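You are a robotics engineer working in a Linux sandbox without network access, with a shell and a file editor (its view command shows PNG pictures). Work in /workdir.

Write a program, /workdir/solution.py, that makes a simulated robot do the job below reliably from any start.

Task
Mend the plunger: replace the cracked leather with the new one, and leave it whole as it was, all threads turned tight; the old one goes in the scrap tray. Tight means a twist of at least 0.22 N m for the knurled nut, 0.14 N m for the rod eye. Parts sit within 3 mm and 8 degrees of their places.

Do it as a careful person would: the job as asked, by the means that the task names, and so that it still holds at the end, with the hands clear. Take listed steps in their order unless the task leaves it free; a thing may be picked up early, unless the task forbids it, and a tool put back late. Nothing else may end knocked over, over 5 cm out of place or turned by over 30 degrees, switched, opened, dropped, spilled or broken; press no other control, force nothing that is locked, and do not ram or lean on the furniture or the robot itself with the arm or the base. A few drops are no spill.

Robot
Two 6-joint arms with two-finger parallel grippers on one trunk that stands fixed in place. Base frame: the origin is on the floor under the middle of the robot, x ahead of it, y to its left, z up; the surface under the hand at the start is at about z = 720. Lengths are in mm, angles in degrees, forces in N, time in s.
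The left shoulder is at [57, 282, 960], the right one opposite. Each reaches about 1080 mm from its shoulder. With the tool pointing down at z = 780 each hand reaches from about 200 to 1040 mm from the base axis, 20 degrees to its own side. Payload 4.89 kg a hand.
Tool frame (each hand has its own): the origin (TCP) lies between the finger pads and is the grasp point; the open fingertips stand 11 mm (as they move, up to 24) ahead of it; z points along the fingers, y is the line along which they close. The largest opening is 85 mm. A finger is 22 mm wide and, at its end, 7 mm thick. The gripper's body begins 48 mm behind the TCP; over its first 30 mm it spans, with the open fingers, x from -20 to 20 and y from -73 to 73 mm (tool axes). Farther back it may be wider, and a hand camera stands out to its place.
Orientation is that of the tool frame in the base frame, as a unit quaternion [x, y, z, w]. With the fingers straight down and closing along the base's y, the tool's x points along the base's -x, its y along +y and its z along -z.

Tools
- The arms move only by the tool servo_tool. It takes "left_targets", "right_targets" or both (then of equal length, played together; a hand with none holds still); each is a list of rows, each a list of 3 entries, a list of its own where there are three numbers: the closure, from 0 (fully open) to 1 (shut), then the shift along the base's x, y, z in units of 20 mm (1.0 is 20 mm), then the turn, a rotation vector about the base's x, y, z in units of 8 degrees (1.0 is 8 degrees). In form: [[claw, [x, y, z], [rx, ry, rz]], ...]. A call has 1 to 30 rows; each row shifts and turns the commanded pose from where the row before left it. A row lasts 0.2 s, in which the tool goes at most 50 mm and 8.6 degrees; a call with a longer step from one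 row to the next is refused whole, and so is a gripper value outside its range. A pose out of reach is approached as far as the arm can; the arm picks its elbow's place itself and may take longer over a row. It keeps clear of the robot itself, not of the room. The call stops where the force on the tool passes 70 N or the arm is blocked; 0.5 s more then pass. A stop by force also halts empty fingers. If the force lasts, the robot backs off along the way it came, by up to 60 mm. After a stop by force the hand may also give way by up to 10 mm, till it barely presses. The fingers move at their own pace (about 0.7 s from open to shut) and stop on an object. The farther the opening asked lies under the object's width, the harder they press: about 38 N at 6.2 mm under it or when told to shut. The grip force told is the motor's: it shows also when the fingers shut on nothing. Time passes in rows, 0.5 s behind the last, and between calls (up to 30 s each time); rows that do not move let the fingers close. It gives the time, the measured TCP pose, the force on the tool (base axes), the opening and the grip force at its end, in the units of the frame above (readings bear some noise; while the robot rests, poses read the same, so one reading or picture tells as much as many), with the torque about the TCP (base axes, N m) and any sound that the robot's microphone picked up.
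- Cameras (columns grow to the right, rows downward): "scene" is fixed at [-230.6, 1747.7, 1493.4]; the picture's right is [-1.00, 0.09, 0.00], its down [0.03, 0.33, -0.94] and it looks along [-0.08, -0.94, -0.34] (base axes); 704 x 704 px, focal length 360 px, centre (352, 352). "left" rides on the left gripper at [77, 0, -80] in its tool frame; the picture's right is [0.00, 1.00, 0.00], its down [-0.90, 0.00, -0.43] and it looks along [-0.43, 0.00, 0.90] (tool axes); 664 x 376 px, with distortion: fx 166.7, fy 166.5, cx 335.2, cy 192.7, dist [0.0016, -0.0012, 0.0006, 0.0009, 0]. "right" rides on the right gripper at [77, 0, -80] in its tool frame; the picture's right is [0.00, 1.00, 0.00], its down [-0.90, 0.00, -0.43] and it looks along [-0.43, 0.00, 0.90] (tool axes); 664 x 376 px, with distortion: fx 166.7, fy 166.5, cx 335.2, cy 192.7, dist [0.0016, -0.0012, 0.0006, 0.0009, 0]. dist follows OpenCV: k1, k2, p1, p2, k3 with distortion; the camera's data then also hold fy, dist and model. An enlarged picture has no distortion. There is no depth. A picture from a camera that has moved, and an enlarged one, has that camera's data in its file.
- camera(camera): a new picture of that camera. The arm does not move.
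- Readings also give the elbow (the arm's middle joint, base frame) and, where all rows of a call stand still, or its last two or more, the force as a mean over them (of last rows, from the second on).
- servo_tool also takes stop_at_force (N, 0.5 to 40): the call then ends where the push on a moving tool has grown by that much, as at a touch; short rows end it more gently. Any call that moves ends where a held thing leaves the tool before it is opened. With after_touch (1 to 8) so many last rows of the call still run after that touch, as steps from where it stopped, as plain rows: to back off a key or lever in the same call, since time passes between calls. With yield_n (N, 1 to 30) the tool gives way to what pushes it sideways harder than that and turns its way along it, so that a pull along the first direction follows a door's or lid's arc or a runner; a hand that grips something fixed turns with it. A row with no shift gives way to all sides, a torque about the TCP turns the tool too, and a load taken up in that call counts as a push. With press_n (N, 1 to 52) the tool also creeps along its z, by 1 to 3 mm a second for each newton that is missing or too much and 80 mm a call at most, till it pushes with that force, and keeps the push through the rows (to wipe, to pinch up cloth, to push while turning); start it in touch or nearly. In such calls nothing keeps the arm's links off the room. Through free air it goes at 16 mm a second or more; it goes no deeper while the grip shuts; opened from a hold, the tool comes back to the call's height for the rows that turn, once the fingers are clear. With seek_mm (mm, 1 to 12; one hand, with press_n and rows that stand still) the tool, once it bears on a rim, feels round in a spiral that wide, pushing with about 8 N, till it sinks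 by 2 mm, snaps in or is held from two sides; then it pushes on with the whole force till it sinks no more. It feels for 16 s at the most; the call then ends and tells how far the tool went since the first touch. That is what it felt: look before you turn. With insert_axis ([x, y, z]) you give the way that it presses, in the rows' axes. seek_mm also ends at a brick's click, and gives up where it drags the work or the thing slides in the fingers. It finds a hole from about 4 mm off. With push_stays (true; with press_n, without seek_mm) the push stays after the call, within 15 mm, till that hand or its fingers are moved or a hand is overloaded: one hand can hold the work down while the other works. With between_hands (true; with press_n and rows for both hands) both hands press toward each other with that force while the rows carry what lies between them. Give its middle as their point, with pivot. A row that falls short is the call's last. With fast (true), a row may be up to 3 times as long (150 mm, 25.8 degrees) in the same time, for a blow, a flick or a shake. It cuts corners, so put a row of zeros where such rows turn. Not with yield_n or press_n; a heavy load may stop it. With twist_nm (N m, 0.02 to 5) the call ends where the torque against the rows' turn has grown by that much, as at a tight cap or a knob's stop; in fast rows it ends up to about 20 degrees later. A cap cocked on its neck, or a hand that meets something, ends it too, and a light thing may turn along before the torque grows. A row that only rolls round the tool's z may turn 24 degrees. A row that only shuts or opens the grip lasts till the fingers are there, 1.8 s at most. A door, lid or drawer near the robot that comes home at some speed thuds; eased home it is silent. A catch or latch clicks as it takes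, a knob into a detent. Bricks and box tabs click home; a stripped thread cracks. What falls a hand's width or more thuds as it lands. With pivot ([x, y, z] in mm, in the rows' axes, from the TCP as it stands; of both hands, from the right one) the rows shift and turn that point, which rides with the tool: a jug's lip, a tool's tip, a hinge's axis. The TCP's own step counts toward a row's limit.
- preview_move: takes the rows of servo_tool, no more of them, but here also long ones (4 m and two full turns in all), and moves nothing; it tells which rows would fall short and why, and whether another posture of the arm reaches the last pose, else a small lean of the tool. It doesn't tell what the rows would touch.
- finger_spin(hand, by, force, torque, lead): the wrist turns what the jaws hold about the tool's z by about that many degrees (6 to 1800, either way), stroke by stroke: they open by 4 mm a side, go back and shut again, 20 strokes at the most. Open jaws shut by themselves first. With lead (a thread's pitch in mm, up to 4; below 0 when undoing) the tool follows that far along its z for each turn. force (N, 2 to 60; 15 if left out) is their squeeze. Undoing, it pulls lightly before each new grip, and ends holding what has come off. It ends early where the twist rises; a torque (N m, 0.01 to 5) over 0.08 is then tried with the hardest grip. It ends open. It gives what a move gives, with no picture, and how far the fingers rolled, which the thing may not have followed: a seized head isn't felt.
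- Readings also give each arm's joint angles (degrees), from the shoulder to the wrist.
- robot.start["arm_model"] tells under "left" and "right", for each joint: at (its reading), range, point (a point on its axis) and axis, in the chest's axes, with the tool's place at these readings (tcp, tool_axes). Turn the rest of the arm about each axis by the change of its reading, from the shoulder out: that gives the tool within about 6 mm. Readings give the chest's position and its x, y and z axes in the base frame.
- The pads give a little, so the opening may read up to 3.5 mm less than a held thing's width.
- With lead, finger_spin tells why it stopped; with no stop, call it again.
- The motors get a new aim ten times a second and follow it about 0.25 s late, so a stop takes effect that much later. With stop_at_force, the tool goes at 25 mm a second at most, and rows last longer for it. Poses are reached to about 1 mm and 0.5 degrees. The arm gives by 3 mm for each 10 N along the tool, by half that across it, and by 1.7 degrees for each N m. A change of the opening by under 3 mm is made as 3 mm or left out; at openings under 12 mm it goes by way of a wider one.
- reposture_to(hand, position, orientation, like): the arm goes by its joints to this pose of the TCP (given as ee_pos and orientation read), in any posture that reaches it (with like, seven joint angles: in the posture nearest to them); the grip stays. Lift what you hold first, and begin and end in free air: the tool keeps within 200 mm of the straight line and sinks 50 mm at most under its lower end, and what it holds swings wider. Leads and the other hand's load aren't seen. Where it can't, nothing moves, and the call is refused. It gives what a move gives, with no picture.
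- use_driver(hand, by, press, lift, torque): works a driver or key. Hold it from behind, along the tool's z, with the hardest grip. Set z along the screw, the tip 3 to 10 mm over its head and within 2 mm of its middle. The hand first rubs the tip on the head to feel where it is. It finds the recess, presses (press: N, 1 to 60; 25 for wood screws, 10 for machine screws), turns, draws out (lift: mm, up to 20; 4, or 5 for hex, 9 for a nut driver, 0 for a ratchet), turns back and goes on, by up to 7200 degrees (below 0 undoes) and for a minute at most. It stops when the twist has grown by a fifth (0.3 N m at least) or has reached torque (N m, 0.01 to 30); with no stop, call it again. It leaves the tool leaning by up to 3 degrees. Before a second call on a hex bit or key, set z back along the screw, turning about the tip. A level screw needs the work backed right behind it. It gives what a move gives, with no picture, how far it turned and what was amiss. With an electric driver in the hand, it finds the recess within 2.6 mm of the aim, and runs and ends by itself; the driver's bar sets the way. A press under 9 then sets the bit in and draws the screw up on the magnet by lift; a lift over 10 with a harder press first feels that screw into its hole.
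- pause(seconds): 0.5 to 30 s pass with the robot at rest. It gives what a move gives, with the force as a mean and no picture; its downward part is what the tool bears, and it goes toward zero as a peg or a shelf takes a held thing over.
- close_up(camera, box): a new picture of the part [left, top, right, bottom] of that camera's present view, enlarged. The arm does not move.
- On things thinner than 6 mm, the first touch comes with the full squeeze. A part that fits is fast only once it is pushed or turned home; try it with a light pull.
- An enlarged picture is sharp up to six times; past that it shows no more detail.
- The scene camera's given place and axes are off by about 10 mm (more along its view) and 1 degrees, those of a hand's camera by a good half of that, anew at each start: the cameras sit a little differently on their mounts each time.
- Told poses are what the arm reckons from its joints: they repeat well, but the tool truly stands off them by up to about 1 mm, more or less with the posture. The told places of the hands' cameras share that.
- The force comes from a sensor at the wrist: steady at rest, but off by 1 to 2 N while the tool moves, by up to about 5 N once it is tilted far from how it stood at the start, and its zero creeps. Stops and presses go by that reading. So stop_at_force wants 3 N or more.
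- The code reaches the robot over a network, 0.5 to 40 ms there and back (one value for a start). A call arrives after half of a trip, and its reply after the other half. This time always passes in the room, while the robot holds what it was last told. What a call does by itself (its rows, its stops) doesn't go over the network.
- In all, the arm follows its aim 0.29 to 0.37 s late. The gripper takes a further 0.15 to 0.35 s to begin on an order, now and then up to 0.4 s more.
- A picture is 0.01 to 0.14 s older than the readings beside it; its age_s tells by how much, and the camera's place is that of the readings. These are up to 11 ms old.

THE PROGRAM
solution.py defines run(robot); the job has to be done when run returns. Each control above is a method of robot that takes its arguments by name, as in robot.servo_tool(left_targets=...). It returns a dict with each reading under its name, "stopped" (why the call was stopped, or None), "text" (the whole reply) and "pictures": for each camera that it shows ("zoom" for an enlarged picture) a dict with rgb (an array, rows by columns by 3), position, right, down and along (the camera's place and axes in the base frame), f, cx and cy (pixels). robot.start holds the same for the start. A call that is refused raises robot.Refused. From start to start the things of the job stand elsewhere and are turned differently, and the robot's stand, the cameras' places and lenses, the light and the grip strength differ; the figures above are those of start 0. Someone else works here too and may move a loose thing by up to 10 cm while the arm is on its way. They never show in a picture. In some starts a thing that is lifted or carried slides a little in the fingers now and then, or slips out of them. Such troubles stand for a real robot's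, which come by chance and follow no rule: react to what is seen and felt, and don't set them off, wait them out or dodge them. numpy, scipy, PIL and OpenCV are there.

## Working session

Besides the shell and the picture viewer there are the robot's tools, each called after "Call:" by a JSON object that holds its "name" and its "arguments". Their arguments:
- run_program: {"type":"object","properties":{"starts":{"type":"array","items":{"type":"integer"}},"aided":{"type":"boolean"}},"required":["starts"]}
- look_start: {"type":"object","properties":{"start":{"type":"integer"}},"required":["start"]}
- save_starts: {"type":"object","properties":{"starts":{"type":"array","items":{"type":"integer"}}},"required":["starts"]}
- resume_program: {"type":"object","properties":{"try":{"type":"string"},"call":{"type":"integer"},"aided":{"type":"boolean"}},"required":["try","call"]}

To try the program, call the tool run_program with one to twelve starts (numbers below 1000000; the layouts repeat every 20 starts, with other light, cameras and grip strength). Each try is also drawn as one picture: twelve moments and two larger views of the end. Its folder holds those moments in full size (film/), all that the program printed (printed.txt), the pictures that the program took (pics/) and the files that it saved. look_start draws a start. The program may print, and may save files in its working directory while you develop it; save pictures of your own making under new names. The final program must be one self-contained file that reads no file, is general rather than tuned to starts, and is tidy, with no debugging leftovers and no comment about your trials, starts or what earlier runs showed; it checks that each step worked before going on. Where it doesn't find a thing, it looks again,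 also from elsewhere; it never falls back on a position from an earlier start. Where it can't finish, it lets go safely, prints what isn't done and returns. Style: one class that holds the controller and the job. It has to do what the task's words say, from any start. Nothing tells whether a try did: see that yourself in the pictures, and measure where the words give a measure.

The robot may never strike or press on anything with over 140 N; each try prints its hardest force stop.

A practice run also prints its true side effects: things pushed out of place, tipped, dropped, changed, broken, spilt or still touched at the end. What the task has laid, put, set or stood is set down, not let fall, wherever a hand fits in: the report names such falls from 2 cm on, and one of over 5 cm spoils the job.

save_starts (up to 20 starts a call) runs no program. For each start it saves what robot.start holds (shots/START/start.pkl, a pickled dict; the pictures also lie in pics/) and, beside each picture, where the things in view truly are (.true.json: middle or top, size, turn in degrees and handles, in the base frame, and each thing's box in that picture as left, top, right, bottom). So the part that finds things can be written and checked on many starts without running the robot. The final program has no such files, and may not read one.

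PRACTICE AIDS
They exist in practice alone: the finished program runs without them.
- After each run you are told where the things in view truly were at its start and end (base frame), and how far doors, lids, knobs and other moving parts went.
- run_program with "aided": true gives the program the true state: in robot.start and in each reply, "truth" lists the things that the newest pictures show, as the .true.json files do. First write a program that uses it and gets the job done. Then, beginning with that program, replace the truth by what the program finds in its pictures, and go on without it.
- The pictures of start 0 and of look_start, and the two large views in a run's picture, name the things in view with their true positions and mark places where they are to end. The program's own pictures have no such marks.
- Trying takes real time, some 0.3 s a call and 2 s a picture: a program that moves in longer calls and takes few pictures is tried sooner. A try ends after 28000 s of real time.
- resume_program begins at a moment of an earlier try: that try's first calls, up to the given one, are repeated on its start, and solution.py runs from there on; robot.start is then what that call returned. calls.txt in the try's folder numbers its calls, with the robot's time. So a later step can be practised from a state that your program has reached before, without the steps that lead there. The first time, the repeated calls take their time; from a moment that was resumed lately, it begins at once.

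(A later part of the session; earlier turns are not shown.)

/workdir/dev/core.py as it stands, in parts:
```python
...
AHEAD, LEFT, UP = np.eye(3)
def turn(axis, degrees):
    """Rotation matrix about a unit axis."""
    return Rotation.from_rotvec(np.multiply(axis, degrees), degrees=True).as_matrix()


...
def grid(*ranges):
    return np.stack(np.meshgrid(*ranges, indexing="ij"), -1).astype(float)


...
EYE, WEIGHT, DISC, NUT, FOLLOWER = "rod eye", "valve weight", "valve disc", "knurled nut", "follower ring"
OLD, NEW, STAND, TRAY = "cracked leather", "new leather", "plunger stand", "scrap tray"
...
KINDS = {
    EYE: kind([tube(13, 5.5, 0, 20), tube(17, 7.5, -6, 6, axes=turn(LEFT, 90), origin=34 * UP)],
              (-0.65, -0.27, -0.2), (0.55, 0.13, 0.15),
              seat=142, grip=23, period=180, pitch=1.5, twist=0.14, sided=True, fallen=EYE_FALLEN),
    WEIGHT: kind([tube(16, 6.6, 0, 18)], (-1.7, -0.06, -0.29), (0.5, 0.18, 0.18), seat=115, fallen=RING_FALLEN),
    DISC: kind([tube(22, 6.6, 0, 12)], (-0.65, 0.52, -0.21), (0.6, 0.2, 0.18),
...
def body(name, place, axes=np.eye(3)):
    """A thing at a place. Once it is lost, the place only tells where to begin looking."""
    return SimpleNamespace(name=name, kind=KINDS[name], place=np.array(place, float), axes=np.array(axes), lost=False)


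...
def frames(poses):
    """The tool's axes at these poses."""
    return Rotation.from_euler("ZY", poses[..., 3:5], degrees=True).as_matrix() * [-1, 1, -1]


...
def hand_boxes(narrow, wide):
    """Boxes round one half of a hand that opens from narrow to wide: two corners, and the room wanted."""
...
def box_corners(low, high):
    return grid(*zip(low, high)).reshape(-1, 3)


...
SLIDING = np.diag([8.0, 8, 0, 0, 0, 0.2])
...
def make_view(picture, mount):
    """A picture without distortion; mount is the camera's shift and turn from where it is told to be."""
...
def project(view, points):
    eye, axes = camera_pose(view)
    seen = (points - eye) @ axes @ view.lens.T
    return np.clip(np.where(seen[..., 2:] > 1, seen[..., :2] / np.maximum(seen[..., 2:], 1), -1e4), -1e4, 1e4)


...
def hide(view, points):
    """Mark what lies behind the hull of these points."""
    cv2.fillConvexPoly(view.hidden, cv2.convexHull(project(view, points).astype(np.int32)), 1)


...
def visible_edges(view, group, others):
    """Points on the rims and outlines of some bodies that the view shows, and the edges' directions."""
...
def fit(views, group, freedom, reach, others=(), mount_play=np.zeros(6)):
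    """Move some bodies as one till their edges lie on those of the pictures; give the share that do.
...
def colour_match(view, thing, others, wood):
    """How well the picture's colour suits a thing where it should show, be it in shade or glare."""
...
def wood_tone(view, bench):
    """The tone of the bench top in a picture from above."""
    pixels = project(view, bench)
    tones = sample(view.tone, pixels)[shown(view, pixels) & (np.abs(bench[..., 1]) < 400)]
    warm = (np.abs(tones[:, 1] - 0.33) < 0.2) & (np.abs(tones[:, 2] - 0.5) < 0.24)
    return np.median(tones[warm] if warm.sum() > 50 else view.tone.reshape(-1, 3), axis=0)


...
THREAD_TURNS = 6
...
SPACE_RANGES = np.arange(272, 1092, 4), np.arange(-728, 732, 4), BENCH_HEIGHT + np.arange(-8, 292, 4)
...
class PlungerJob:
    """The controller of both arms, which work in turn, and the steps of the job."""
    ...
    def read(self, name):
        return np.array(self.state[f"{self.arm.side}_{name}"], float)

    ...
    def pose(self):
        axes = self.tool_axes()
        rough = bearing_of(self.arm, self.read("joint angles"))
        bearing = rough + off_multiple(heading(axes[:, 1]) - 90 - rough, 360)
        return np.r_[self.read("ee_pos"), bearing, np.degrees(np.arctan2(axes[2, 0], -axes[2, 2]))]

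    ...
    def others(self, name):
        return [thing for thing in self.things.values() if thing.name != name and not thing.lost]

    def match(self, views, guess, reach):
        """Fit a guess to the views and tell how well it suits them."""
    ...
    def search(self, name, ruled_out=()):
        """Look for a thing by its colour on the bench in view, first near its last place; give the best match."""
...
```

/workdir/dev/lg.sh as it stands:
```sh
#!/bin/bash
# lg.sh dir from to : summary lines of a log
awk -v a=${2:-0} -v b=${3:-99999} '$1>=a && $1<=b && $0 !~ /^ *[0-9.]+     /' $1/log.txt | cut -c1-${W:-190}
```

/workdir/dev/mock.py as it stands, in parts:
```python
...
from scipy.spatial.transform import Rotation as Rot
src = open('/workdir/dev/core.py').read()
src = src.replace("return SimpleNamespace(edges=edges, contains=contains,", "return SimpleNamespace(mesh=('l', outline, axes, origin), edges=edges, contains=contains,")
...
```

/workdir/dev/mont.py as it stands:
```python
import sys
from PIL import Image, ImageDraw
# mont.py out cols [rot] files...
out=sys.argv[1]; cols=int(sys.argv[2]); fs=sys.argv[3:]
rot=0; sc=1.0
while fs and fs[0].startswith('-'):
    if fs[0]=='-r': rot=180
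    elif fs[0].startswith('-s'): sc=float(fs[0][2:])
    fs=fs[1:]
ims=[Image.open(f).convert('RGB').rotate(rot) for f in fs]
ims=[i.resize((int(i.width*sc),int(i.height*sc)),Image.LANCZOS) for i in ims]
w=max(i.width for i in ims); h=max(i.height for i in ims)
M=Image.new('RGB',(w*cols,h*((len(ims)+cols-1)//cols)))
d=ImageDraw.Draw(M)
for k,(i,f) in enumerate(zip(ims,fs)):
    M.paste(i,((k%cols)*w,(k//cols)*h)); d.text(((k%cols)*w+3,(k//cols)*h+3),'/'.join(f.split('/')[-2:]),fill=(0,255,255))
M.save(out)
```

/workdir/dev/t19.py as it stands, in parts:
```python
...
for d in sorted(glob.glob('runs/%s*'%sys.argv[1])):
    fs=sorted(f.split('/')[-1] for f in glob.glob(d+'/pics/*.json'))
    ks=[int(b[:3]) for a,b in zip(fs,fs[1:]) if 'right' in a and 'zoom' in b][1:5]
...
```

View /tmp/m1.png

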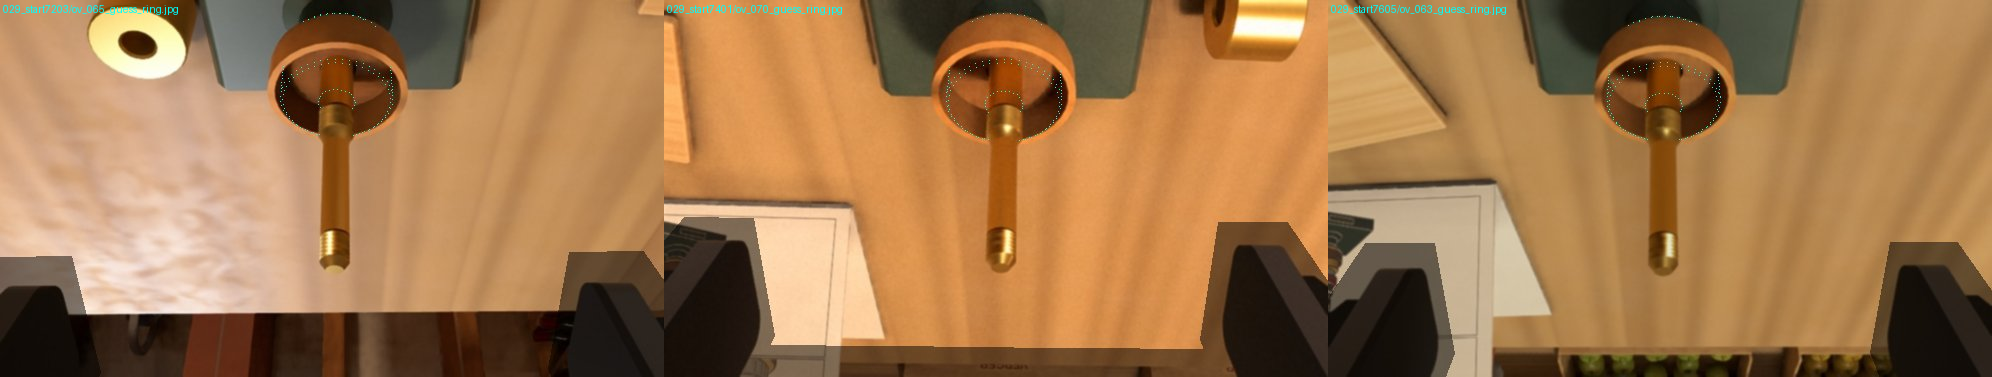

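```bash
cd /workdir; for d in runs/*; do [ -f $d/log.txt ] && echo -n "$(basename $d):$(ls $d/pics | grep -c zoom.png) "; done; echo; cat runs/029_start7203/pics/010_zoom.json; echo; cat dev/util.py; dev/lg.sh runs/029_start7203 0 70; head -20 runs/029_start7203/calls.txt | cut -c1-200; df -h /workdir | tail -1
```

```text
009_start0:0 009_start1:0 009_start2:0 009_start4:0 011_start0:0 011_start18:0 011_start3:0 011_start7:0 012_start0:0 012_start7:0 013_start0:0 013_start18:0 013_start3:0 013_start7:0 014_start11:0 014_start12:0 014_start13:0 014_start14:0 014_start5:0 014_start6:0 014_start8:0 014_start9:0 015_start6:0 017_start15:0 017_start16:0 017_start17:0 018_start14:0 018_start15:0 018_start19:0 019_start14:0 019_start15:0 019_start19:0 019_start2:0 020_start140:0 020_start147:0 020_start150:0 020_start155:0 020_start156:0 020_start157:0 020_start158:0 020_start159:0 024_start201:0 024_start202:0 024_start203:0 024_start204:0 024_start205:0 024_start206:0 024_start208:0 024_start209:0 024_start211:0 024_start214:0 024_start217:0 024_start219:0 028_start443:30 028_start454:32 028_start5101:29 028_start5303:31 028_start5608:28 028_start5914:32 028_start7014:34 028_start7103:32 029_start5914:74 029_start7203:75 029_start7300:75 029_start7401:76 029_start7502:368 029_start7605:92 029_start7707:101 029_start7809:105 029_start7914:121 029_start8012:93 029_start8116:84 029_start8218:93 
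{"position": [627.9, 71.6, 1119.8], "right": [0.0003, 1.0, 0.0007], "down": [0.9257, -0.0006, 0.3783], "along": [0.3783, 0.0005, -0.9257], "f": 737.7, "cx": 337.4, "cy": 202.5, "age_s": 0.027}
import pickle, numpy as np, cv2, json
from PIL import Image
from vis import *
def load(f):
    if f.endswith('.json'):
        d = json.load(open(f)); d['rgb'] = np.array(Image.open(f[:-5] + '.png').convert('RGB')); return d
    d = pickle.load(open(f + '.pkl', 'rb')); d['rgb'] = np.array(Image.open(f + '.png').convert('RGB')); return d
def overlay(view, things, k=1.0, col=(0, 255, 255), others=()):
    im = cv2.resize(view.rgb.astype(np.uint8), None, fx=k, fy=k, interpolation=cv2.INTER_CUBIC)
    for t in things:
        _, px, _ = visible_edges(view, t, [o for o in things if o is not t] + list(others))
        for u in px: cv2.circle(im, tuple(np.round(((u + .5) * k - .5) * 8).astype(int)), 6, col, -1, cv2.LINE_AA, 3)
    return im
def sheet(ims, cols, out='pics/m.png'):
    h = max(i.shape[0] for i in ims); w = max(i.shape[1] for i in ims)
    M = np.zeros((h * ((len(ims) + cols - 1) // cols), w * cols, 3), np.uint8)
    for k, i in enumerate(ims): M[(k // cols) * h:(k // cols) * h + i.shape[0], (k % cols) * w:(k % cols) * w + i.shape[1]] = i
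    Image.fromarray(M).save(out)
   1.6   guess plunger stand #1 n 18 score [0.56, 0.51, 0.47] colour 0.71 at [754.1, 70.9, 720.0] OK cpu 1.1
   1.6   guess plunger stand #2 n 18 score [0.32, 0.28, 0.25] colour 0.44 at [667.3, -316.0, 720.0] REJECTED cpu 1.2
   1.6   guess plunger stand #3 n 18 score [0.36, 0.33, 0.31] colour 0.25 at [261.5, -161.7, 720.0] REJECTED cpu 1.0
   1.6   guess plunger stand #4 n 18 score [0.32, 0.32, 0.31] colour 0.02 at [881.6, 185.6, 720.0] REJECTED cpu 0.7
  21.9   fit calibrate plunger stand 0.78 moved [-3.8, -1.4, -0.3] err [0.2, -0.5, -0.3] slant 0.0/0 [4.7443, -4.7484, 11.6995, -0.0026, 0.0013, 0.0075]
  21.9   fit calibrate plunger stand 0.59 moved [-0.1, -0.0, 0.0] err [0.2, -0.5, -0.3] slant 0.0/0 [4.7443, -4.7484, 11.6995, -0.0026, 0.0013, 0.0075]
  21.9   fit calibrate plunger stand 0.79 moved [0.0, -0.0, -0.1] err [0.2, -0.5, -0.3] slant 0.0/0 [4.9003, -4.811, 11.9967, -0.0029, 0.0007, 0.0088]
  21.9   fit calibrate plunger stand 0.79 moved [-0.0, -0.0, 0.0] err [0.2, -0.5, -0.3] slant 0.0/0 [4.8919, -4.818, 11.9384, -0.0029, 0.0007, 0.0086]
  21.9   fit calibrate plunger stand 0.79 moved [-0.0, -0.0, 0.0] err [0.2, -0.5, -0.0] slant 0.0/0 [4.9819, -4.5301, 11.6547, -0.0022, 0.0003, 0.0087]
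  26.4   guess scrap tray #25 n 18 score [0.74, 0.48, 0.45] colour 0.78 err [-2.9, 0.3, 0.5] slant 0.0/0 OK cpu 0.7
  26.4   guess new leather #26 n 34 score [0.71, 0.54, 0.53] colour 0.59 err [1.2, 0.3, 0.0] slant 0.0/0 OK cpu 1.3
  30.5   guess new leather #27 n 36 score [0.64, 0.64, 0.51] colour 0.62 err [0.6, -0.0, 0.0] slant 0.0/0 OK cpu 2.7
  35.1   guess plunger stand #28 n 1 score [0.74] colour 0.96 err [0.4, 0.6, 0.0] slant 0.0/0 OK cpu 0.1
  35.1   guess rod eye #29 n 12 score [0.8, 0.8, 0.79] colour 0.78 err [0.1, -0.9, 0.9] slant 0.0/0 OK cpu 0.4
  35.1 IS_AT bench False heading 0.7 None 90.0
  35.1 DEST rod eye bench [610.2, 29.5, 720.0]
  35.1 PLAN rod eye bench ('right', [-0.03, -89.29, 0.0, 0.0]) cpu 0.4
  39.1   guess plunger stand #30 n 1 score [0.76] colour 0.87 err [-0.5, -0.5, 0.0] slant 0.0/0 OK cpu 0.1
1 1.6 s servo_tool
2 1.6 s camera
3 1.7 s close_up
4 2.9 s close_up
5 4.2 s close_up
6 5.1 s close_up
7 8.1 s servo_tool
8 8.2 s camera
9 8.2 s close_up
10 11.8 s servo_tool
11 11.8 s camera
12 11.9 s close_up
13 18.1 s servo_tool
14 18.1 s camera
15 18.2 s close_up
16 21.9 s servo_tool
17 21.9 s camera
18 21.9 s close_up
19 26.4 s servo_tool
20 26.4 s camera
/dev/vda        252G  2.9G   79G   4% /ls: cannot access 'runs/009_start0/pics': No such file or directory
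ls: cannot access 'runs/009_start1/pics': No such file or directory
ls: cannot access 'runs/009_start2/pics': No such file or directory
ls: cannot access 'runs/009_start4/pics': No such file or directory
ls: cannot access 'runs/011_start0/pics': No such file or directory
ls: cannot access 'runs/011_start18/pics': No such file or directory
ls: cannot access 'runs/011_start3/pics': No such file or directory
ls: cannot access 'runs/011_start7/pics': No such file or directory
ls: cannot access 'runs/012_start0/pics': No such file or directory
ls: cannot access 'runs/012_start7/pics': No such file or directory
ls: cannot access 'runs/013_start0/pics': No such file or directory
ls: cannot access 'runs/013_start18/pics': No such file or directory
ls: cannot access 'runs/013_start3/pics': No such file or directory
ls: cannot access 'runs/013_start7/pics': No such file or directory
ls: cannot access 'runs/014_start11/pics': No such file or directory
ls: cannot access 'runs/014_start12/pics': No such file or directory
ls: cannot access 'runs/014_start13/pics': No such file or directory
ls: cannot access 'runs/014_start14/pics': No such file or directory
ls: cannot access 'runs/014_start5/pics': No such file or directory
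ls: cannot access 'runs/014_start6/pics': No such file or directory
ls: cannot access 'runs/014_start8/pics': No such file or directory
ls: cannot access 'runs/014_start9/pics': No such file or directory
ls: cannot access 'runs/015_start6/pics': No such file or directory
ls: cannot access 'runs/017_start15/pics': No such file or directory
ls: cannot access 'runs/017_start16/pics': No such file or directory
ls: cannot access 'runs/017_start17/pics': No such file or directory
ls: cannot access 'runs/018_start14/pics': No such file or directory
ls: cannot access 'runs/018_start15/pics': No such file or directory
ls: cannot access 'runs/018_start19/pics': No such file or directory
ls: cannot access 'runs/019_start14/pics': No such file or directory
ls: cannot access 'runs/019_start15/pics': No such file or directory
ls: cannot access 'runs/019_start19/pics': No such file or directory
ls: cannot access 'runs/019_start2/pics': No such file or directory
ls: cannot access 'runs/020_start140/pics': No such file or directory
ls: cannot access 'runs/020_start147/pics': No such file or directory
ls: cannot access 'runs/020_start150/pics': No such file or directory
ls: cannot access 'runs/020_start155/pics': No such file or directory
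ls: cannot access 'runs/020_start156/pics': No such file or directory
ls: cannot access 'runs/020_start157/pics': No such file or directory
ls: cannot access 'runs/020_start158/pics': No such file or directory
ls: cannot access 'runs/020_start159/pics': No such file or directory
ls: cannot access 'runs/024_start201/pics': No such file or directory
ls: cannot access 'runs/024_start202/pics': No such file or directory
ls: cannot access 'runs/024_start203/pics': No such file or directory
ls: cannot access 'runs/024_start204/pics': No such file or directory
ls: cannot access 'runs/024_start205/pics': No such file or directory
ls: cannot access 'runs/024_start206/pics': No such file or directory
ls: cannot access 'runs/024_start208/pics': No such file or directory
ls: cannot access 'runs/024_start209/pics': No such file or directory
ls: cannot access 'runs/024_start211/pics': No such file or directory
ls: cannot access 'runs/024_start214/pics': No such file or directory
ls: cannot access 'runs/024_start217/pics': No such file or directory
ls: cannot access 'runs/024_start219/pics': No such file or directory
```

```bash
cd /workdir; grep -n "DROP\|TROUBLE" runs/029_start7502/log.txt | cut -c1-200; cat runs/029_start7502/printed.txt | head -30;  grep -n "DROP\|TROUBLE" runs/029_start7914/log.txt | cut -c1-200; cat runs/029_start7914/printed.txt
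```

```text
116: 183.5 DROP valve disc [612.1, -93.2, 912.3]
118: 184.7 TROUBLE the valve disc slipped out of the fingers [('valve disc', [584.0, -65.0, 740.0], 132)]
171: 241.7 TROUBLE the fingers missed the valve disc [('valve disc', [584.0, -65.0, 740.0], 132)]
306: 380.0 TROUBLE the fingers missed the valve disc [('valve disc', [584.0, -65.0, 740.0], 132)]
357: 433.6 TROUBLE the fingers missed the valve disc [('valve disc', [584.0, -65.0, 740.0], 132)]
422: 493.7 TROUBLE the fingers missed the valve disc [('valve disc', [584.0, -65.0, 740.0], 132)]
476: 549.4 TROUBLE the fingers missed the valve disc [('valve disc', [584.0, -65.0, 740.0], 132)]
528: 601.6 TROUBLE the fingers missed the valve disc [('valve disc', [584.0, -65.0, 740.0], 132)]
584: 657.1 TROUBLE the fingers missed the valve disc [('valve disc', [584.0, -65.0, 740.0], 132)]
638: 713.2 TROUBLE the fingers missed the valve disc [('valve disc', [584.0, -65.0, 740.0], 132)]
692: 769.9 TROUBLE the fingers missed the valve disc [('valve disc', [584.0, -65.0, 740.0], 132)]
Trying again: the valve disc slipped out of the fingers.
Trying again: the fingers missed the valve disc.
Trying again: the fingers missed the valve disc.
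Trying again: the fingers missed the valve disc.
Trying again: the fingers missed the valve disc.
Trying again: the fingers missed the valve disc.
Trying again: the fingers missed the valve disc.
Trying again: the fingers missed the valve disc.
Trying again: the fingers missed the valve disc.
Trying again: the fingers missed the valve disc.
Giving up: it has been tried too often. Not done: valve disc to the bench; knurled nut to the bench; follower ring to the bench; cracked leather to the scrap tray; new leather to the rod; follower ring to the rod; knurled nut to the rod; valve disc to the rod; valve weight to the rod; rod eye to the rod; cracked leather to the scrap tray
199: 341.5 DROP follower ring [658.0, 2.7, 921.4]
201: 342.8 TROUBLE the follower ring slipped out of the fingers [('follower ring', [658.0, -17.0, 735.0], 0)]
255: 419.2 DROP new leather [691.9, 214.0, 884.4]
257: 420.5 TROUBLE the new leather slipped out of the fingers [('new leather', [690.0, 128.0, 744.0], 147)]
Trying again: the follower ring slipped out of the fingers.
Trying again: the new leather slipped out of the fingers.
Giving up: the new leather is nowhere to be seen. Not done: new leather to the rod; follower ring to the rod; knurled nut to the rod; valve disc to the rod; valve weight to the rod; rod eye to the rod; cracked leather to the scrap tray
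```

```bash
cd /workdir; cat > dev/replay.py <<'E'
"""Pair the guesses in a run's log with their pictures."""
import re, json, glob, sys, ast, numpy as np
from PIL import Image
sys.path.insert(0, '/workdir/dev')
import core
from core import *
def load(f):
    d = json.load(open(f)); d['rgb'] = np.array(Image.open(f[:-5] + '.png').convert('RGB')); return d
def records(run):
    zooms = iter(sorted(glob.glob(run + '/pics/*_zoom.json'), key=lambda f: int(f.split('/')[-1].split('_')[0])))
    wides = sorted([f for f in glob.glob(run + '/pics/*.json') if re.search(r'\d+_(left|right)\.json', f)], key=lambda f: int(f.split('/')[-1].split('_')[0]))
    mounts = {'r': np.zeros(6), 'l': np.zeros(6)}; side = 'r'; pose = None; opening = 85; cal = False; held = False; out = []
    for line in open(run + '/log.txt'):
        m = re.match(r' *([\d.]+)     \S+ ([rl]) \d+ \[.*?\] -> (\[.*?\]) F .* op ([\d.]+) [\d.]+ (H?)', line)
        if m: side, pose, opening, held = m[2], np.array(ast.literal_eval(m[3])), float(m[4]), bool(m[5]); cal = False; continue
        if 'fit calibrate' in line:
            if not cal:
                cal = True
                for _ in range(4): next(zooms)
            mounts[side] = np.array(ast.literal_eval(line[line.rindex('['):])); continue
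        m = re.match(r' *([\d.]+)   guess (.*) #(\d+) n (\d+) score (\[.*?\]) colour ([\d.]+) (.*)', line)
        if m:
            z = next(zooms); n = int(z.split('/')[-1].split('_')[0])
            out.append(SimpleNamespace(t=float(m[1]), name=m[2], no=int(m[3]), n=int(m[4]), score=ast.literal_eval(m[5])[0], colour=float(m[6]), rest=m[7], file=z,
                wide=[w for w in wides if int(w.split('/')[-1].split('_')[0]) < n][-1], mount=mounts[side].copy(), pose=pose, opening=opening, held=held, side=side))
    return out
def view_of(r, wide=False):
    v = make_view(load(r.wide if wide else r.file), r.mount.copy())
    if r.pose is not None:
        tcp, axes = r.pose[:3], frames(r.pose)
        for (low, high, _), ahead in zip(hand_boxes(r.opening, r.opening), (2, 4, 18)):
            corners = box_corners(np.subtract(low, 2), np.add(high, (2, 2, ahead)))
            for s in (-1, 1): hide(v, corners * [1, s, 1] @ axes.T + tcp)
    return v
SPACE = grid(*(steps[2::5] for steps in SPACE_RANGES))
def wood_of(r): return wood_tone(make_view(load(r.wide), r.mount), SPACE[:, :, 0])
def stand_of(run, recs):
    txt = open(run + '/log.txt').read()
    m = re.search(r'TRUTH MOVED valve weight \[([\d.-]+), ([\d.-]+), 844', txt)
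    place = np.array([round(float(m[1]), -1), round(float(m[2]), -1), 720.])
    r = [r for r in recs if r.name == STAND and r.n == 1][0]; v = view_of(r); best = None
    for yaw in (0, 90):
        b = body(STAND, place, turn(UP, yaw)); s = fit([v], [b], SLIDING, 3)
        if best is None or s > best[0]: best = s, b
    return best[1]
def job_for(things, wood):
    j = PlungerJob.__new__(PlungerJob); j.things = things; j.bench = 720.0; j.board = None; j.hold = None; j.arm = SimpleNamespace(wood=wood); return j
def overlay(view, group, others=(), k=1):
    im = np.clip(np.exp(view.log) - 12, 0, 255).astype(np.uint8)
    try:
        for x, y in project(view, visible_edges(view, group, others)[0]).round().astype(int): im[y, x] = (0, 255, 255)
    except Exception: pass
    return Image.fromarray(im)
E
cat > dev/t30.py <<'E'
# phantom scores on the rod: the next part, which is not there
from replay import *
order = [NEW, FOLLOWER, NUT, DISC, WEIGHT, EYE]
res = {}
for run in sorted(glob.glob('runs/029_start*')):
    recs = records(run); stand = stand_of(run, recs); seen_new = False
    for r in recs:
        if r.name == STAND or r.n not in (4, 5, 6, 8, 9, 12) or 'OK' not in r.rest or 'err' not in r.rest: continue
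        err = np.array(ast.literal_eval(r.rest[4:r.rest.index(']') + 1]))
        if np.abs(err).max() > 3 or r.pose[4] > -10: continue
        seen_new |= r.name == NEW
        stack = order if seen_new else [OLD] + order[1:]
        if r.name not in stack: continue
        k = stack.index(r.name)
        missing = FOLLOWER if seen_new and run[-4:] in ('7203', '7401', '7605') else None
        things = {STAND: stand, **{n: body(n, stand.place + UP * KINDS[n].seat, stand.axes) for n in stack[:k + 1] if n != missing}}
        v = view_of(r); j = job_for(things, wood_of(r))
        for name in stack[k:k + 2]:
            part = KINDS[name]
            hs = np.arange(part.seat, KINDS[STAND].height, THREAD_TURNS * part.pitch or 12)
            gs = [body(name, stand.place + UP * z, turn(UP, yaw)) for z in hs for yaw in range(0, part.period or 1, 30)]
            ss = [j.match([v], g, 7) for g in gs]; b = int(np.argmax(ss)); dz = gs[b].place[2] - 720 - part.seat
            ok = [s for s, g in zip(ss, gs) if g.place[2] - 720 - part.seat > -3]
            res.setdefault((name, 'true' if name == r.name else 'phantom'), []).append((ss[b], dz, max(ok, default=0), colour_match(v, gs[b], j.others(name), j.arm.wood)))
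for key, v in sorted(res.items()):
    v = np.array(v); print(key, len(v), 'score %.2f..%.2f' % (v[:, 0].min(), v[:, 0].max()), 'dz %.1f..%.1f' % (v[:, 1].min(), v[:, 1].max()), 'not-below %.2f..%.2f' % (v[:, 2].min(), v[:, 2].max()), 'colour %.2f..%.2f' % (v[:, 3].min(), v[:, 3].max()))
E
time python3 dev/t30.py
```

```text
('cracked leather', 'true') 11 score 0.57..0.81 dz -0.3..2.8 not-below 0.57..0.81 colour 0.87..0.97
('follower ring', 'phantom') 19 score 0.25..0.66 dz -10.4..91.0 not-below 0.25..0.43 colour 0.02..0.28
('follower ring', 'true') 19 score 0.00..0.89 dz -0.4..2.6 not-below 0.00..0.89 colour 0.00..0.87
('knurled nut', 'phantom') 19 score 0.00..0.26 dz 0.0..49.1 not-below 0.00..0.26 colour 0.00..0.17
('knurled nut', 'true') 21 score 0.65..0.84 dz -0.2..3.1 not-below 0.65..0.84 colour 0.89..1.00
('new leather', 'true') 8 score 0.66..0.77 dz -0.4..2.8 not-below 0.66..0.77 colour 0.28..1.00
('rod eye', 'phantom') 23 score 0.00..0.45 dz -11.5..19.9 not-below 0.00..0.45 colour 0.00..0.11
('rod eye', 'true') 27 score 0.72..0.82 dz 0.0..1.8 not-below 0.72..0.82 colour 0.53..0.90
('valve disc', 'phantom') 21 score 0.00..0.41 dz -14.6..5.0 not-below 0.00..0.33 colour 0.00..0.02
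('valve disc', 'true') 24 score 0.00..0.93 dz -0.1..2.8 not-below 0.00..0.93 colour 0.00..0.99
('valve weight', 'phantom') 24 score 0.00..0.32 dz -9.2..42.1 not-below 0.00..0.32 colour 0.00..0.19
('valve weight', 'true') 23 score 0.00..0.90 dz -0.3..2.3 not-below 0.00..0.90 colour 0.00..0.98
real	0m37.856s
user	0m37.408s
sys	0m0.246s
```

```bash
cd /workdir; sed -i 's/if np.abs(err).max() > 3 or r.pose\[4\] > -10: continue/if np.abs(err).max() > 3 or r.pose[4] > -10 or (r.n == 9) != (r.name in (OLD, NEW)): continue/' dev/t30.py; python3 dev/t30.py | grep true; W=150 dev/lg.sh runs/029_start7502 180 245; echo; W=150 dev/lg.sh runs/029_start7914 415 480 | head -40
```

```text
('cracked leather', 'true') 11 score 0.57..0.81 dz -0.3..2.8 not-below 0.57..0.81 colour 0.87..0.97
('follower ring', 'true') 18 score 0.66..0.89 dz -0.4..2.6 not-below 0.66..0.89 colour 0.50..0.87
('knurled nut', 'true') 21 score 0.65..0.84 dz -0.2..3.1 not-below 0.65..0.84 colour 0.89..1.00
('new leather', 'true') 8 score 0.66..0.77 dz -0.4..2.8 not-below 0.66..0.77 colour 0.28..1.00
('rod eye', 'true') 27 score 0.72..0.82 dz 0.0..1.8 not-below 0.72..0.82 colour 0.53..0.90
('valve disc', 'true') 22 score 0.62..0.93 dz -0.1..2.8 not-below 0.62..0.93 colour 0.75..0.99
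('valve weight', 'true') 21 score 0.73..0.90 dz -0.3..2.3 not-below 0.73..0.90 colour 0.77..0.98
 181.3 TRUTH MOVED valve disc [650.0, -120.0, 829.0] -> [650.0, -120.0, 890.0] tilt 0
 181.3 DEST valve disc bench [509.7, -20.5, 720.0]
 183.5 DROP valve disc [612.1, -93.2, 912.3]
 184.7 TROUBLE the valve disc slipped out of the fingers [('valve disc', [584.0, -65.0, 740.0], 132)]
 186.8   guess plunger stand #39 n 1 score [0.7] colour 0.99 err [-0.5, -0.8, 0.0] slant 0.0/0 OK cpu 0.1
 186.8   guess valve disc #40 n 5 score [0.0, 0.0, 0.0] colour 0.02 err [65.6, -55.6, 81.0] slant 0.0/132 REJECTED cpu 0.1
 186.8   guess valve disc #41 n 9 score [0.42, 0.4, 0.38] colour 0.97 err [3.0, 3.3, -10.9] slant 17.0/132 REJECTED cpu 0.4
 190.8   guess plunger stand #42 n 1 score [0.66] colour 0.83 err [-0.5, 0.5, 0.0] slant 0.0/0 OK cpu 0.1
 190.8   guess valve disc #43 n 5 score [0.0, 0.0, 0.0] colour 0.01 err [65.7, -55.6, 81.5] slant 0.0/132 REJECTED cpu 0.1
 190.8   guess valve disc #44 n 9 score [0.41, 0.39, 0.39] colour 0.76 err [1.2, 0.7, -14.0] slant 0.0/132 REJECTED cpu 0.4
 190.8   guess valve disc not in view
 197.3   guess plunger stand #45 n 1 score [0.69] colour 0.70 err [0.1, -1.7, 0.0] slant 0.0/0 OK cpu 0.1
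 197.3   guess valve disc #46 n 5 score [0.42, 0.35, 0.33] colour 0.02 err [65.6, -55.5, 80.7] slant 0.0/132 REJECTED cpu 0.1
 197.3   guess valve disc #47 n 9 score [0.45, 0.39, 0.38] colour 0.72 err [3.7, 2.1, 2.0] slant 90.0/132 REJECTED cpu 0.3
 201.2   guess plunger stand #48 n 1 score [0.6] colour 0.97 err [-1.1, -1.0, 0.0] slant 0.0/0 OK cpu 0.1
 201.2   guess valve disc #49 n 5 score [0.0, 0.0, 0.0] colour 0.03 err [65.7, -55.5, 89.0] slant 0.0/132 REJECTED cpu 0.0
 201.2   guess valve disc #50 n 9 score [0.49, 0.41, 0.39] colour 0.95 err [1.3, 1.3, -14.0] slant 0.0/132 OK cpu 0.4
 204.9   guess valve disc #51 n 10 score [0.36, 0.33, 0.32] colour 0.80 err [-1.5, 0.1, 2.0] slant 90.0/132 REJECTED cpu 0.6
 208.6   guess plunger stand #52 n 1 score [0.72] colour 0.98 err [-0.9, -1.1, 0.0] slant 0.0/0 OK cpu 0.1
 208.6   guess valve disc #53 n 5 score [0.0, 0.0, 0.0] colour 0.00 err [65.6, -55.5, 71.2] slant 0.0/132 REJECTED cpu 0.1
 208.6   guess valve disc #54 n 9 score [0.38, 0.37, 0.36] colour 0.03 err [6.2, -23.6, 2.0] slant 90.0/132 REJECTED cpu 0.4
 208.6   guess valve disc #55 n 9 score [0.26, 0.23, 0.23] colour 0.91 err [-5.7, 13.0, 2.0] slant 90.0/132 REJECTED cpu 0.2
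 208.6   guess valve disc #56 n 9 score [0.0, 0.0, 0.0] colour 0.00 err [35.4, -13.6, 10.0] slant 0.0/132 REJECTED cpu 0.3
 213.8   guess plunger stand #57 n 1 score [0.64] colour 0.83 err [-0.5, -1.1, 0.0] slant 0.0/0 OK cpu 0.1
 213.8   guess valve disc #58 n 5 score [0.31, 0.27, 0.0] colour 0.02 err [65.6, -55.6, 97.8] slant 0.0/132 REJECTED cpu 0.1
 213.8   guess valve disc #59 n 9 score [0.31, 0.31, 0.26] colour 0.79 err [-3.5, 1.2, 2.0] slant 90.0/132 REJECTED cpu 0.3
 213.8   guess valve disc #60 n 9 score [0.44, 0.37, 0.34] colour 0.78 err [-2.0, -16.2, 2.0] slant 90.0/132 REJECTED cpu 0.3
 224.0   guess plunger stand #61 n 1 score [0.61] colour 0.86 err [-0.4, -3.0, 0.0] slant 0.0/0 OK cpu 0.1
 224.0   guess valve disc #62 n 5 score [0.4, 0.0, 0.0] colour 0.02 err [65.8, -55.5, 81.1] slant 0.0/132 REJECTED cpu 0.1
 224.0   guess valve disc #63 n 9 score [0.35, 0.33, 0.32] colour 0.65 err [-4.0, 0.7, 2.0] slant 90.0/132 REJECTED cpu 0.3
 224.0   guess valve disc #64 n 9 score [0.3, 0.29, 0.28] colour 0.69 err [-7.9, 1.0, 2.0] slant 90.0/132 REJECTED cpu 0.3
 224.0   guess valve disc #65 n 9 score [0.27, 0.26, 0.2] colour 0.03 err [-34.7, -162.4, 2.0] slant 90.0/132 REJECTED cpu 0.3
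 229.1   guess plunger stand #66 n 1 score [0.68] colour 0.93 err [-0.8, -0.7, 0.0] slant 0.0/0 OK cpu 0.1
 229.1   guess valve disc #67 n 5 score [0.58, 0.55, 0.35] colour 0.03 err [65.7, -55.4, 89.4] slant 0.0/132 OK cpu 0.2
 229.1 DEST valve disc bench [509.7, -20.5, 720.0]
 229.1 PLAN valve disc bench ('right', [0.15, 29.68, 0.0, 0.0]) cpu 2.0
 233.9   guess plunger stand #68 n 1 score [0.64] colour 0.90 err [-0.6, -0.6, 0.0] slant 0.0/0 OK cpu 0.1
 241.7 TROUBLE the fingers missed the valve disc [('valve disc', [584.0, -65.0, 740.0], 132)]

 416.0 TRUTH MOVED new leather [664.0, 286.0, 740.0] -> [664.0, 286.0, 751.0] tilt 0
 416.0 DEST new leather rod [749.8, 69.4, 775.0]
 419.2 DROP new leather [691.9, 214.0, 884.4]
 420.5 TROUBLE the new leather slipped out of the fingers [('new leather', [690.0, 128.0, 744.0], 147)]
 427.2   guess new leather #61 n 34 score [0.43, 0.42, 0.41] colour 0.96 err [13.0, 16.6, 15.0] slant 90.0/147 REJECTED cpu 2.0
 427.2   guess new leather #62 n 34 score [0.19, 0.19, 0.19] colour 0.23 err [-72.4, 238.1, 5.0] slant 90.0/147 REJECTED cpu 1.0
 427.2   guess new leather #63 n 34 score [0.39, 0.39, 0.36] colour 0.14 err [-96.6, 203.8, 5.0] slant 90.0/147 REJECTED cpu 1.4
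 427.2   guess new leather #64 n 34 score [0.18, 0.17, 0.16] colour 0.23 err [59.8, 196.7, 15.0] slant 90.0/147 REJECTED cpu 0.5
 434.0   guess new leather #65 n 34 score [0.47, 0.43, 0.43] colour 0.60 err [-0.6, 1.4, -14.0] slant 180.0/147 REJECTED cpu 1.5
 434.0   guess new leather #66 n 34 score [0.19, 0.19, 0.19] colour 0.27 err [-78.2, 275.4, 5.0] slant 90.0/147 REJECTED cpu 1.0
 434.0   guess new leather #67 n 34 score [0.31, 0.28, 0.24] colour 0.34 err [-46.6, 434.2, 15.0] slant 90.0/147 REJECTED cpu 1.0
 434.0   guess new leather #68 n 34 score [0.49, 0.4, 0.4] colour 0.12 err [-96.8, 162.1, 6.8] slant 84.0/147 REJECTED cpu 1.1
 442.0   guess new leather #69 n 34 score [0.43, 0.43, 0.42] colour 0.55 err [-0.3, 2.8, -14.0] slant 180.0/147 REJECTED cpu 1.6
 442.0   guess new leather #70 n 34 score [0.27, 0.25, 0.24] colour 0.12 err [65.6, 161.6, 15.0] slant 90.0/147 REJECTED cpu 0.8
 442.0   guess new leather #71 n 34 score [0.41, 0.4, 0.36] colour 0.08 err [-92.6, -43.2, 5.0] slant 90.0/147 REJECTED cpu 1.3
 442.0   guess new leather #72 n 34 score [0.21, 0.19, 0.19] colour 0.17 err [60.4, 240.1, 5.0] slant 90.0/147 REJECTED cpu 0.8
 451.4   guess new leather #73 n 34 score [0.44, 0.42, 0.42] colour 0.87 err [-1.0, 9.9, -14.0] slant 0.0/147 REJECTED cpu 1.7
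 451.4   guess new leather #74 n 34 score [0.18, 0.16, 0.16] colour 0.17 err [-75.6, 283.9, -14.0] slant 180.0/147 REJECTED cpu 0.9
 451.4   guess new leather #75 n 34 score [0.16, 0.15, 0.15] colour 0.23 err [-64.9, 349.3, 15.0] slant 90.0/147 REJECTED cpu 0.8
 451.4   guess new leather #76 n 34 score [0.19, 0.17, 0.16] colour 0.20 err [36.5, 435.2, 5.0] slant 90.0/147 REJECTED cpu 0.8
 458.0   guess new leather #77 n 34 score [0.45, 0.43, 0.42] colour 0.60 err [1.4, 6.8, -14.0] slant 180.0/147 REJECTED cpu 1.6
 458.0   guess new leather #78 n 34 score [0.25, 0.21, 0.21] colour 0.33 err [-60.1, -4.6, 5.0] slant 90.0/147 REJECTED cpu 0.9
 458.0   guess new leather #79 n 34 score [0.54, 0.49, 0.46] colour 0.27 err [-89.1, 166.0, 5.0] slant 90.0/147 OK cpu 1.4
 458.0   guess new leather #80 n 34 score [0.35, 0.35, 0.34] colour 0.27 err [-111.1, -56.6, 5.0] slant 90.0/147 REJECTED cpu 1.1
 468.0   guess new leather #81 n 36 score [0.39, 0.37, 0.35] colour 0.02 err [-96.1, 153.1, 5.0] slant 90.0/147 REJECTED cpu 2.7
 476.2   guess new leather #82 n 34 score [0.45, 0.45, 0.44] colour 0.57 err [2.2, 5.6, -14.0] slant 180.0/147 REJECTED cpu 1.6
 476.2   guess new leather #83 n 34 score [0.32, 0.32, 0.32] colour 0.23 err [-93.9, 173.3, 5.0] slant 90.0/147 REJECTED cpu 1.5
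 476.2   guess new leather #84 n 34 score [0.38, 0.36, 0.36] colour 0.07 err [-95.4, 122.1, 15.0] slant 90.0/147 REJECTED cpu 1.3
 476.2   guess new leather #85 n 34 score [0.46, 0.43, 0.39] colour 0.44 err [-345.7, 419.5, 5.8] slant 86.4/147 REJECTED cpu 1.5
```

```bash
cd /workdir; R=runs/029_start7502; S=runs/029_start7914; python3 dev/mont.py /tmp/m1.png 3 $R/ov_041* $R/ov_047* $R/ov_050* $R/ov_051* $R/ov_067* $S/ov_061* $S/ov_065* $S/ov_073* $S/ov_079*; grep "guess valve disc" $R/log.txt | grep OK | cut -c1-150
```

```text
 167.4   guess valve disc #37 n 5 score [0.87, 0.86, 0.0] colour 0.89 err [-0.4, -0.6, 0.5] slant 0.0/0 OK cpu 0.1
 201.2   guess valve disc #50 n 9 score [0.49, 0.41, 0.39] colour 0.95 err [1.3, 1.3, -14.0] slant 0.0/132 OK cpu 0.4
 229.1   guess valve disc #67 n 5 score [0.58, 0.55, 0.35] colour 0.03 err [65.7, -55.4, 89.4] slant 0.0/132 OK cpu 0.2
 271.0   guess valve disc #86 n 9 score [0.58, 0.45, 0.43] colour 0.94 err [16.4, -2.6, 2.0] slant 90.0/132 OK cpu 0.4
 288.8   guess valve disc #94 n 5 score [0.55, 0.54, 0.34] colour 0.03 err [65.6, -55.4, 89.1] slant 0.0/132 OK cpu 0.1
 291.9   guess valve disc #101 n 9 score [0.51, 0.43, 0.4] colour 0.89 err [2.4, -1.6, -14.0] slant 0.0/132 OK cpu 0.4
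 305.4   guess valve disc #116 n 9 score [0.5, 0.47, 0.46] colour 0.34 err [507.1, 107.8, 2.0] slant 90.0/132 OK cpu 0.4
 354.1   guess valve disc #158 n 9 score [0.48, 0.48, 0.45] colour 0.95 err [9.4, -2.4, 2.0] slant 90.0/132 OK cpu 0.4
 369.0   guess valve disc #168 n 5 score [0.55, 0.54, 0.28] colour 0.03 err [66.0, -54.7, 89.7] slant 0.0/132 OK cpu 0.1
 422.7   guess valve disc #199 n 5 score [0.56, 0.54, 0.3] colour 0.03 err [66.0, -54.7, 89.9] slant 0.0/132 OK cpu 0.1
 460.6   guess valve disc #224 n 9 score [0.51, 0.5, 0.47] colour 0.96 err [9.8, -2.7, 2.0] slant 90.0/132 OK cpu 0.4
 478.3   guess valve disc #234 n 5 score [0.54, 0.52, 0.28] colour 0.03 err [66.0, -54.7, 89.8] slant 0.0/132 OK cpu 0.2
 481.5   guess valve disc #240 n 5 score [0.64, 0.0, 0.0] colour 0.02 err [66.0, -54.8, 81.6] slant 0.0/132 OK cpu 0.0
 520.2   guess valve disc #262 n 9 score [0.51, 0.48, 0.46] colour 0.84 err [13.5, -1.7, 2.0] slant 90.0/132 OK cpu 0.4
 537.4   guess valve disc #272 n 5 score [0.56, 0.55, 0.31] colour 0.03 err [66.0, -54.7, 89.4] slant 0.0/132 OK cpu 0.1
 575.6   guess valve disc #293 n 9 score [0.51, 0.48, 0.46] colour 0.81 err [13.0, -1.7, 2.0] slant 90.0/132 OK cpu 0.3
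 590.8   guess valve disc #303 n 5 score [0.58, 0.55, 0.31] colour 0.03 err [66.1, -54.6, 89.3] slant 0.0/132 OK cpu 0.1
 628.0   guess valve disc #325 n 5 score [0.45, 0.0, 0.0] colour 0.03 err [66.0, -54.8, 76.4] slant 0.0/132 OK cpu 0.1
 628.0   guess valve disc #326 n 9 score [0.5, 0.48, 0.48] colour 0.95 err [10.1, -3.2, 2.0] slant 90.0/132 OK cpu 0.3
 645.0   guess valve disc #336 n 5 score [0.56, 0.54, 0.31] colour 0.03 err [66.0, -54.7, 90.1] slant 0.0/132 OK cpu 0.1
 683.8   guess valve disc #358 n 9 score [0.48, 0.47, 0.47] colour 0.96 err [2.7, 0.2, -14.0] slant 0.0/132 OK cpu 0.3
 700.7   guess valve disc #367 n 5 score [0.57, 0.54, 0.0] colour 0.03 err [66.0, -54.6, 89.0] slant 0.0/132 OK cpu 0.1
 741.0   guess valve disc #390 n 9 score [0.52, 0.5, 0.45] colour 0.95 err [10.0, -2.8, 2.0] slant 90.0/132 OK cpu 0.5
 758.2   guess valve disc #399 n 5 score [0.56, 0.54, 0.39] colour 0.03 err [66.1, -54.6, 89.4] slant 0.0/132 OK cpu 0.2
```

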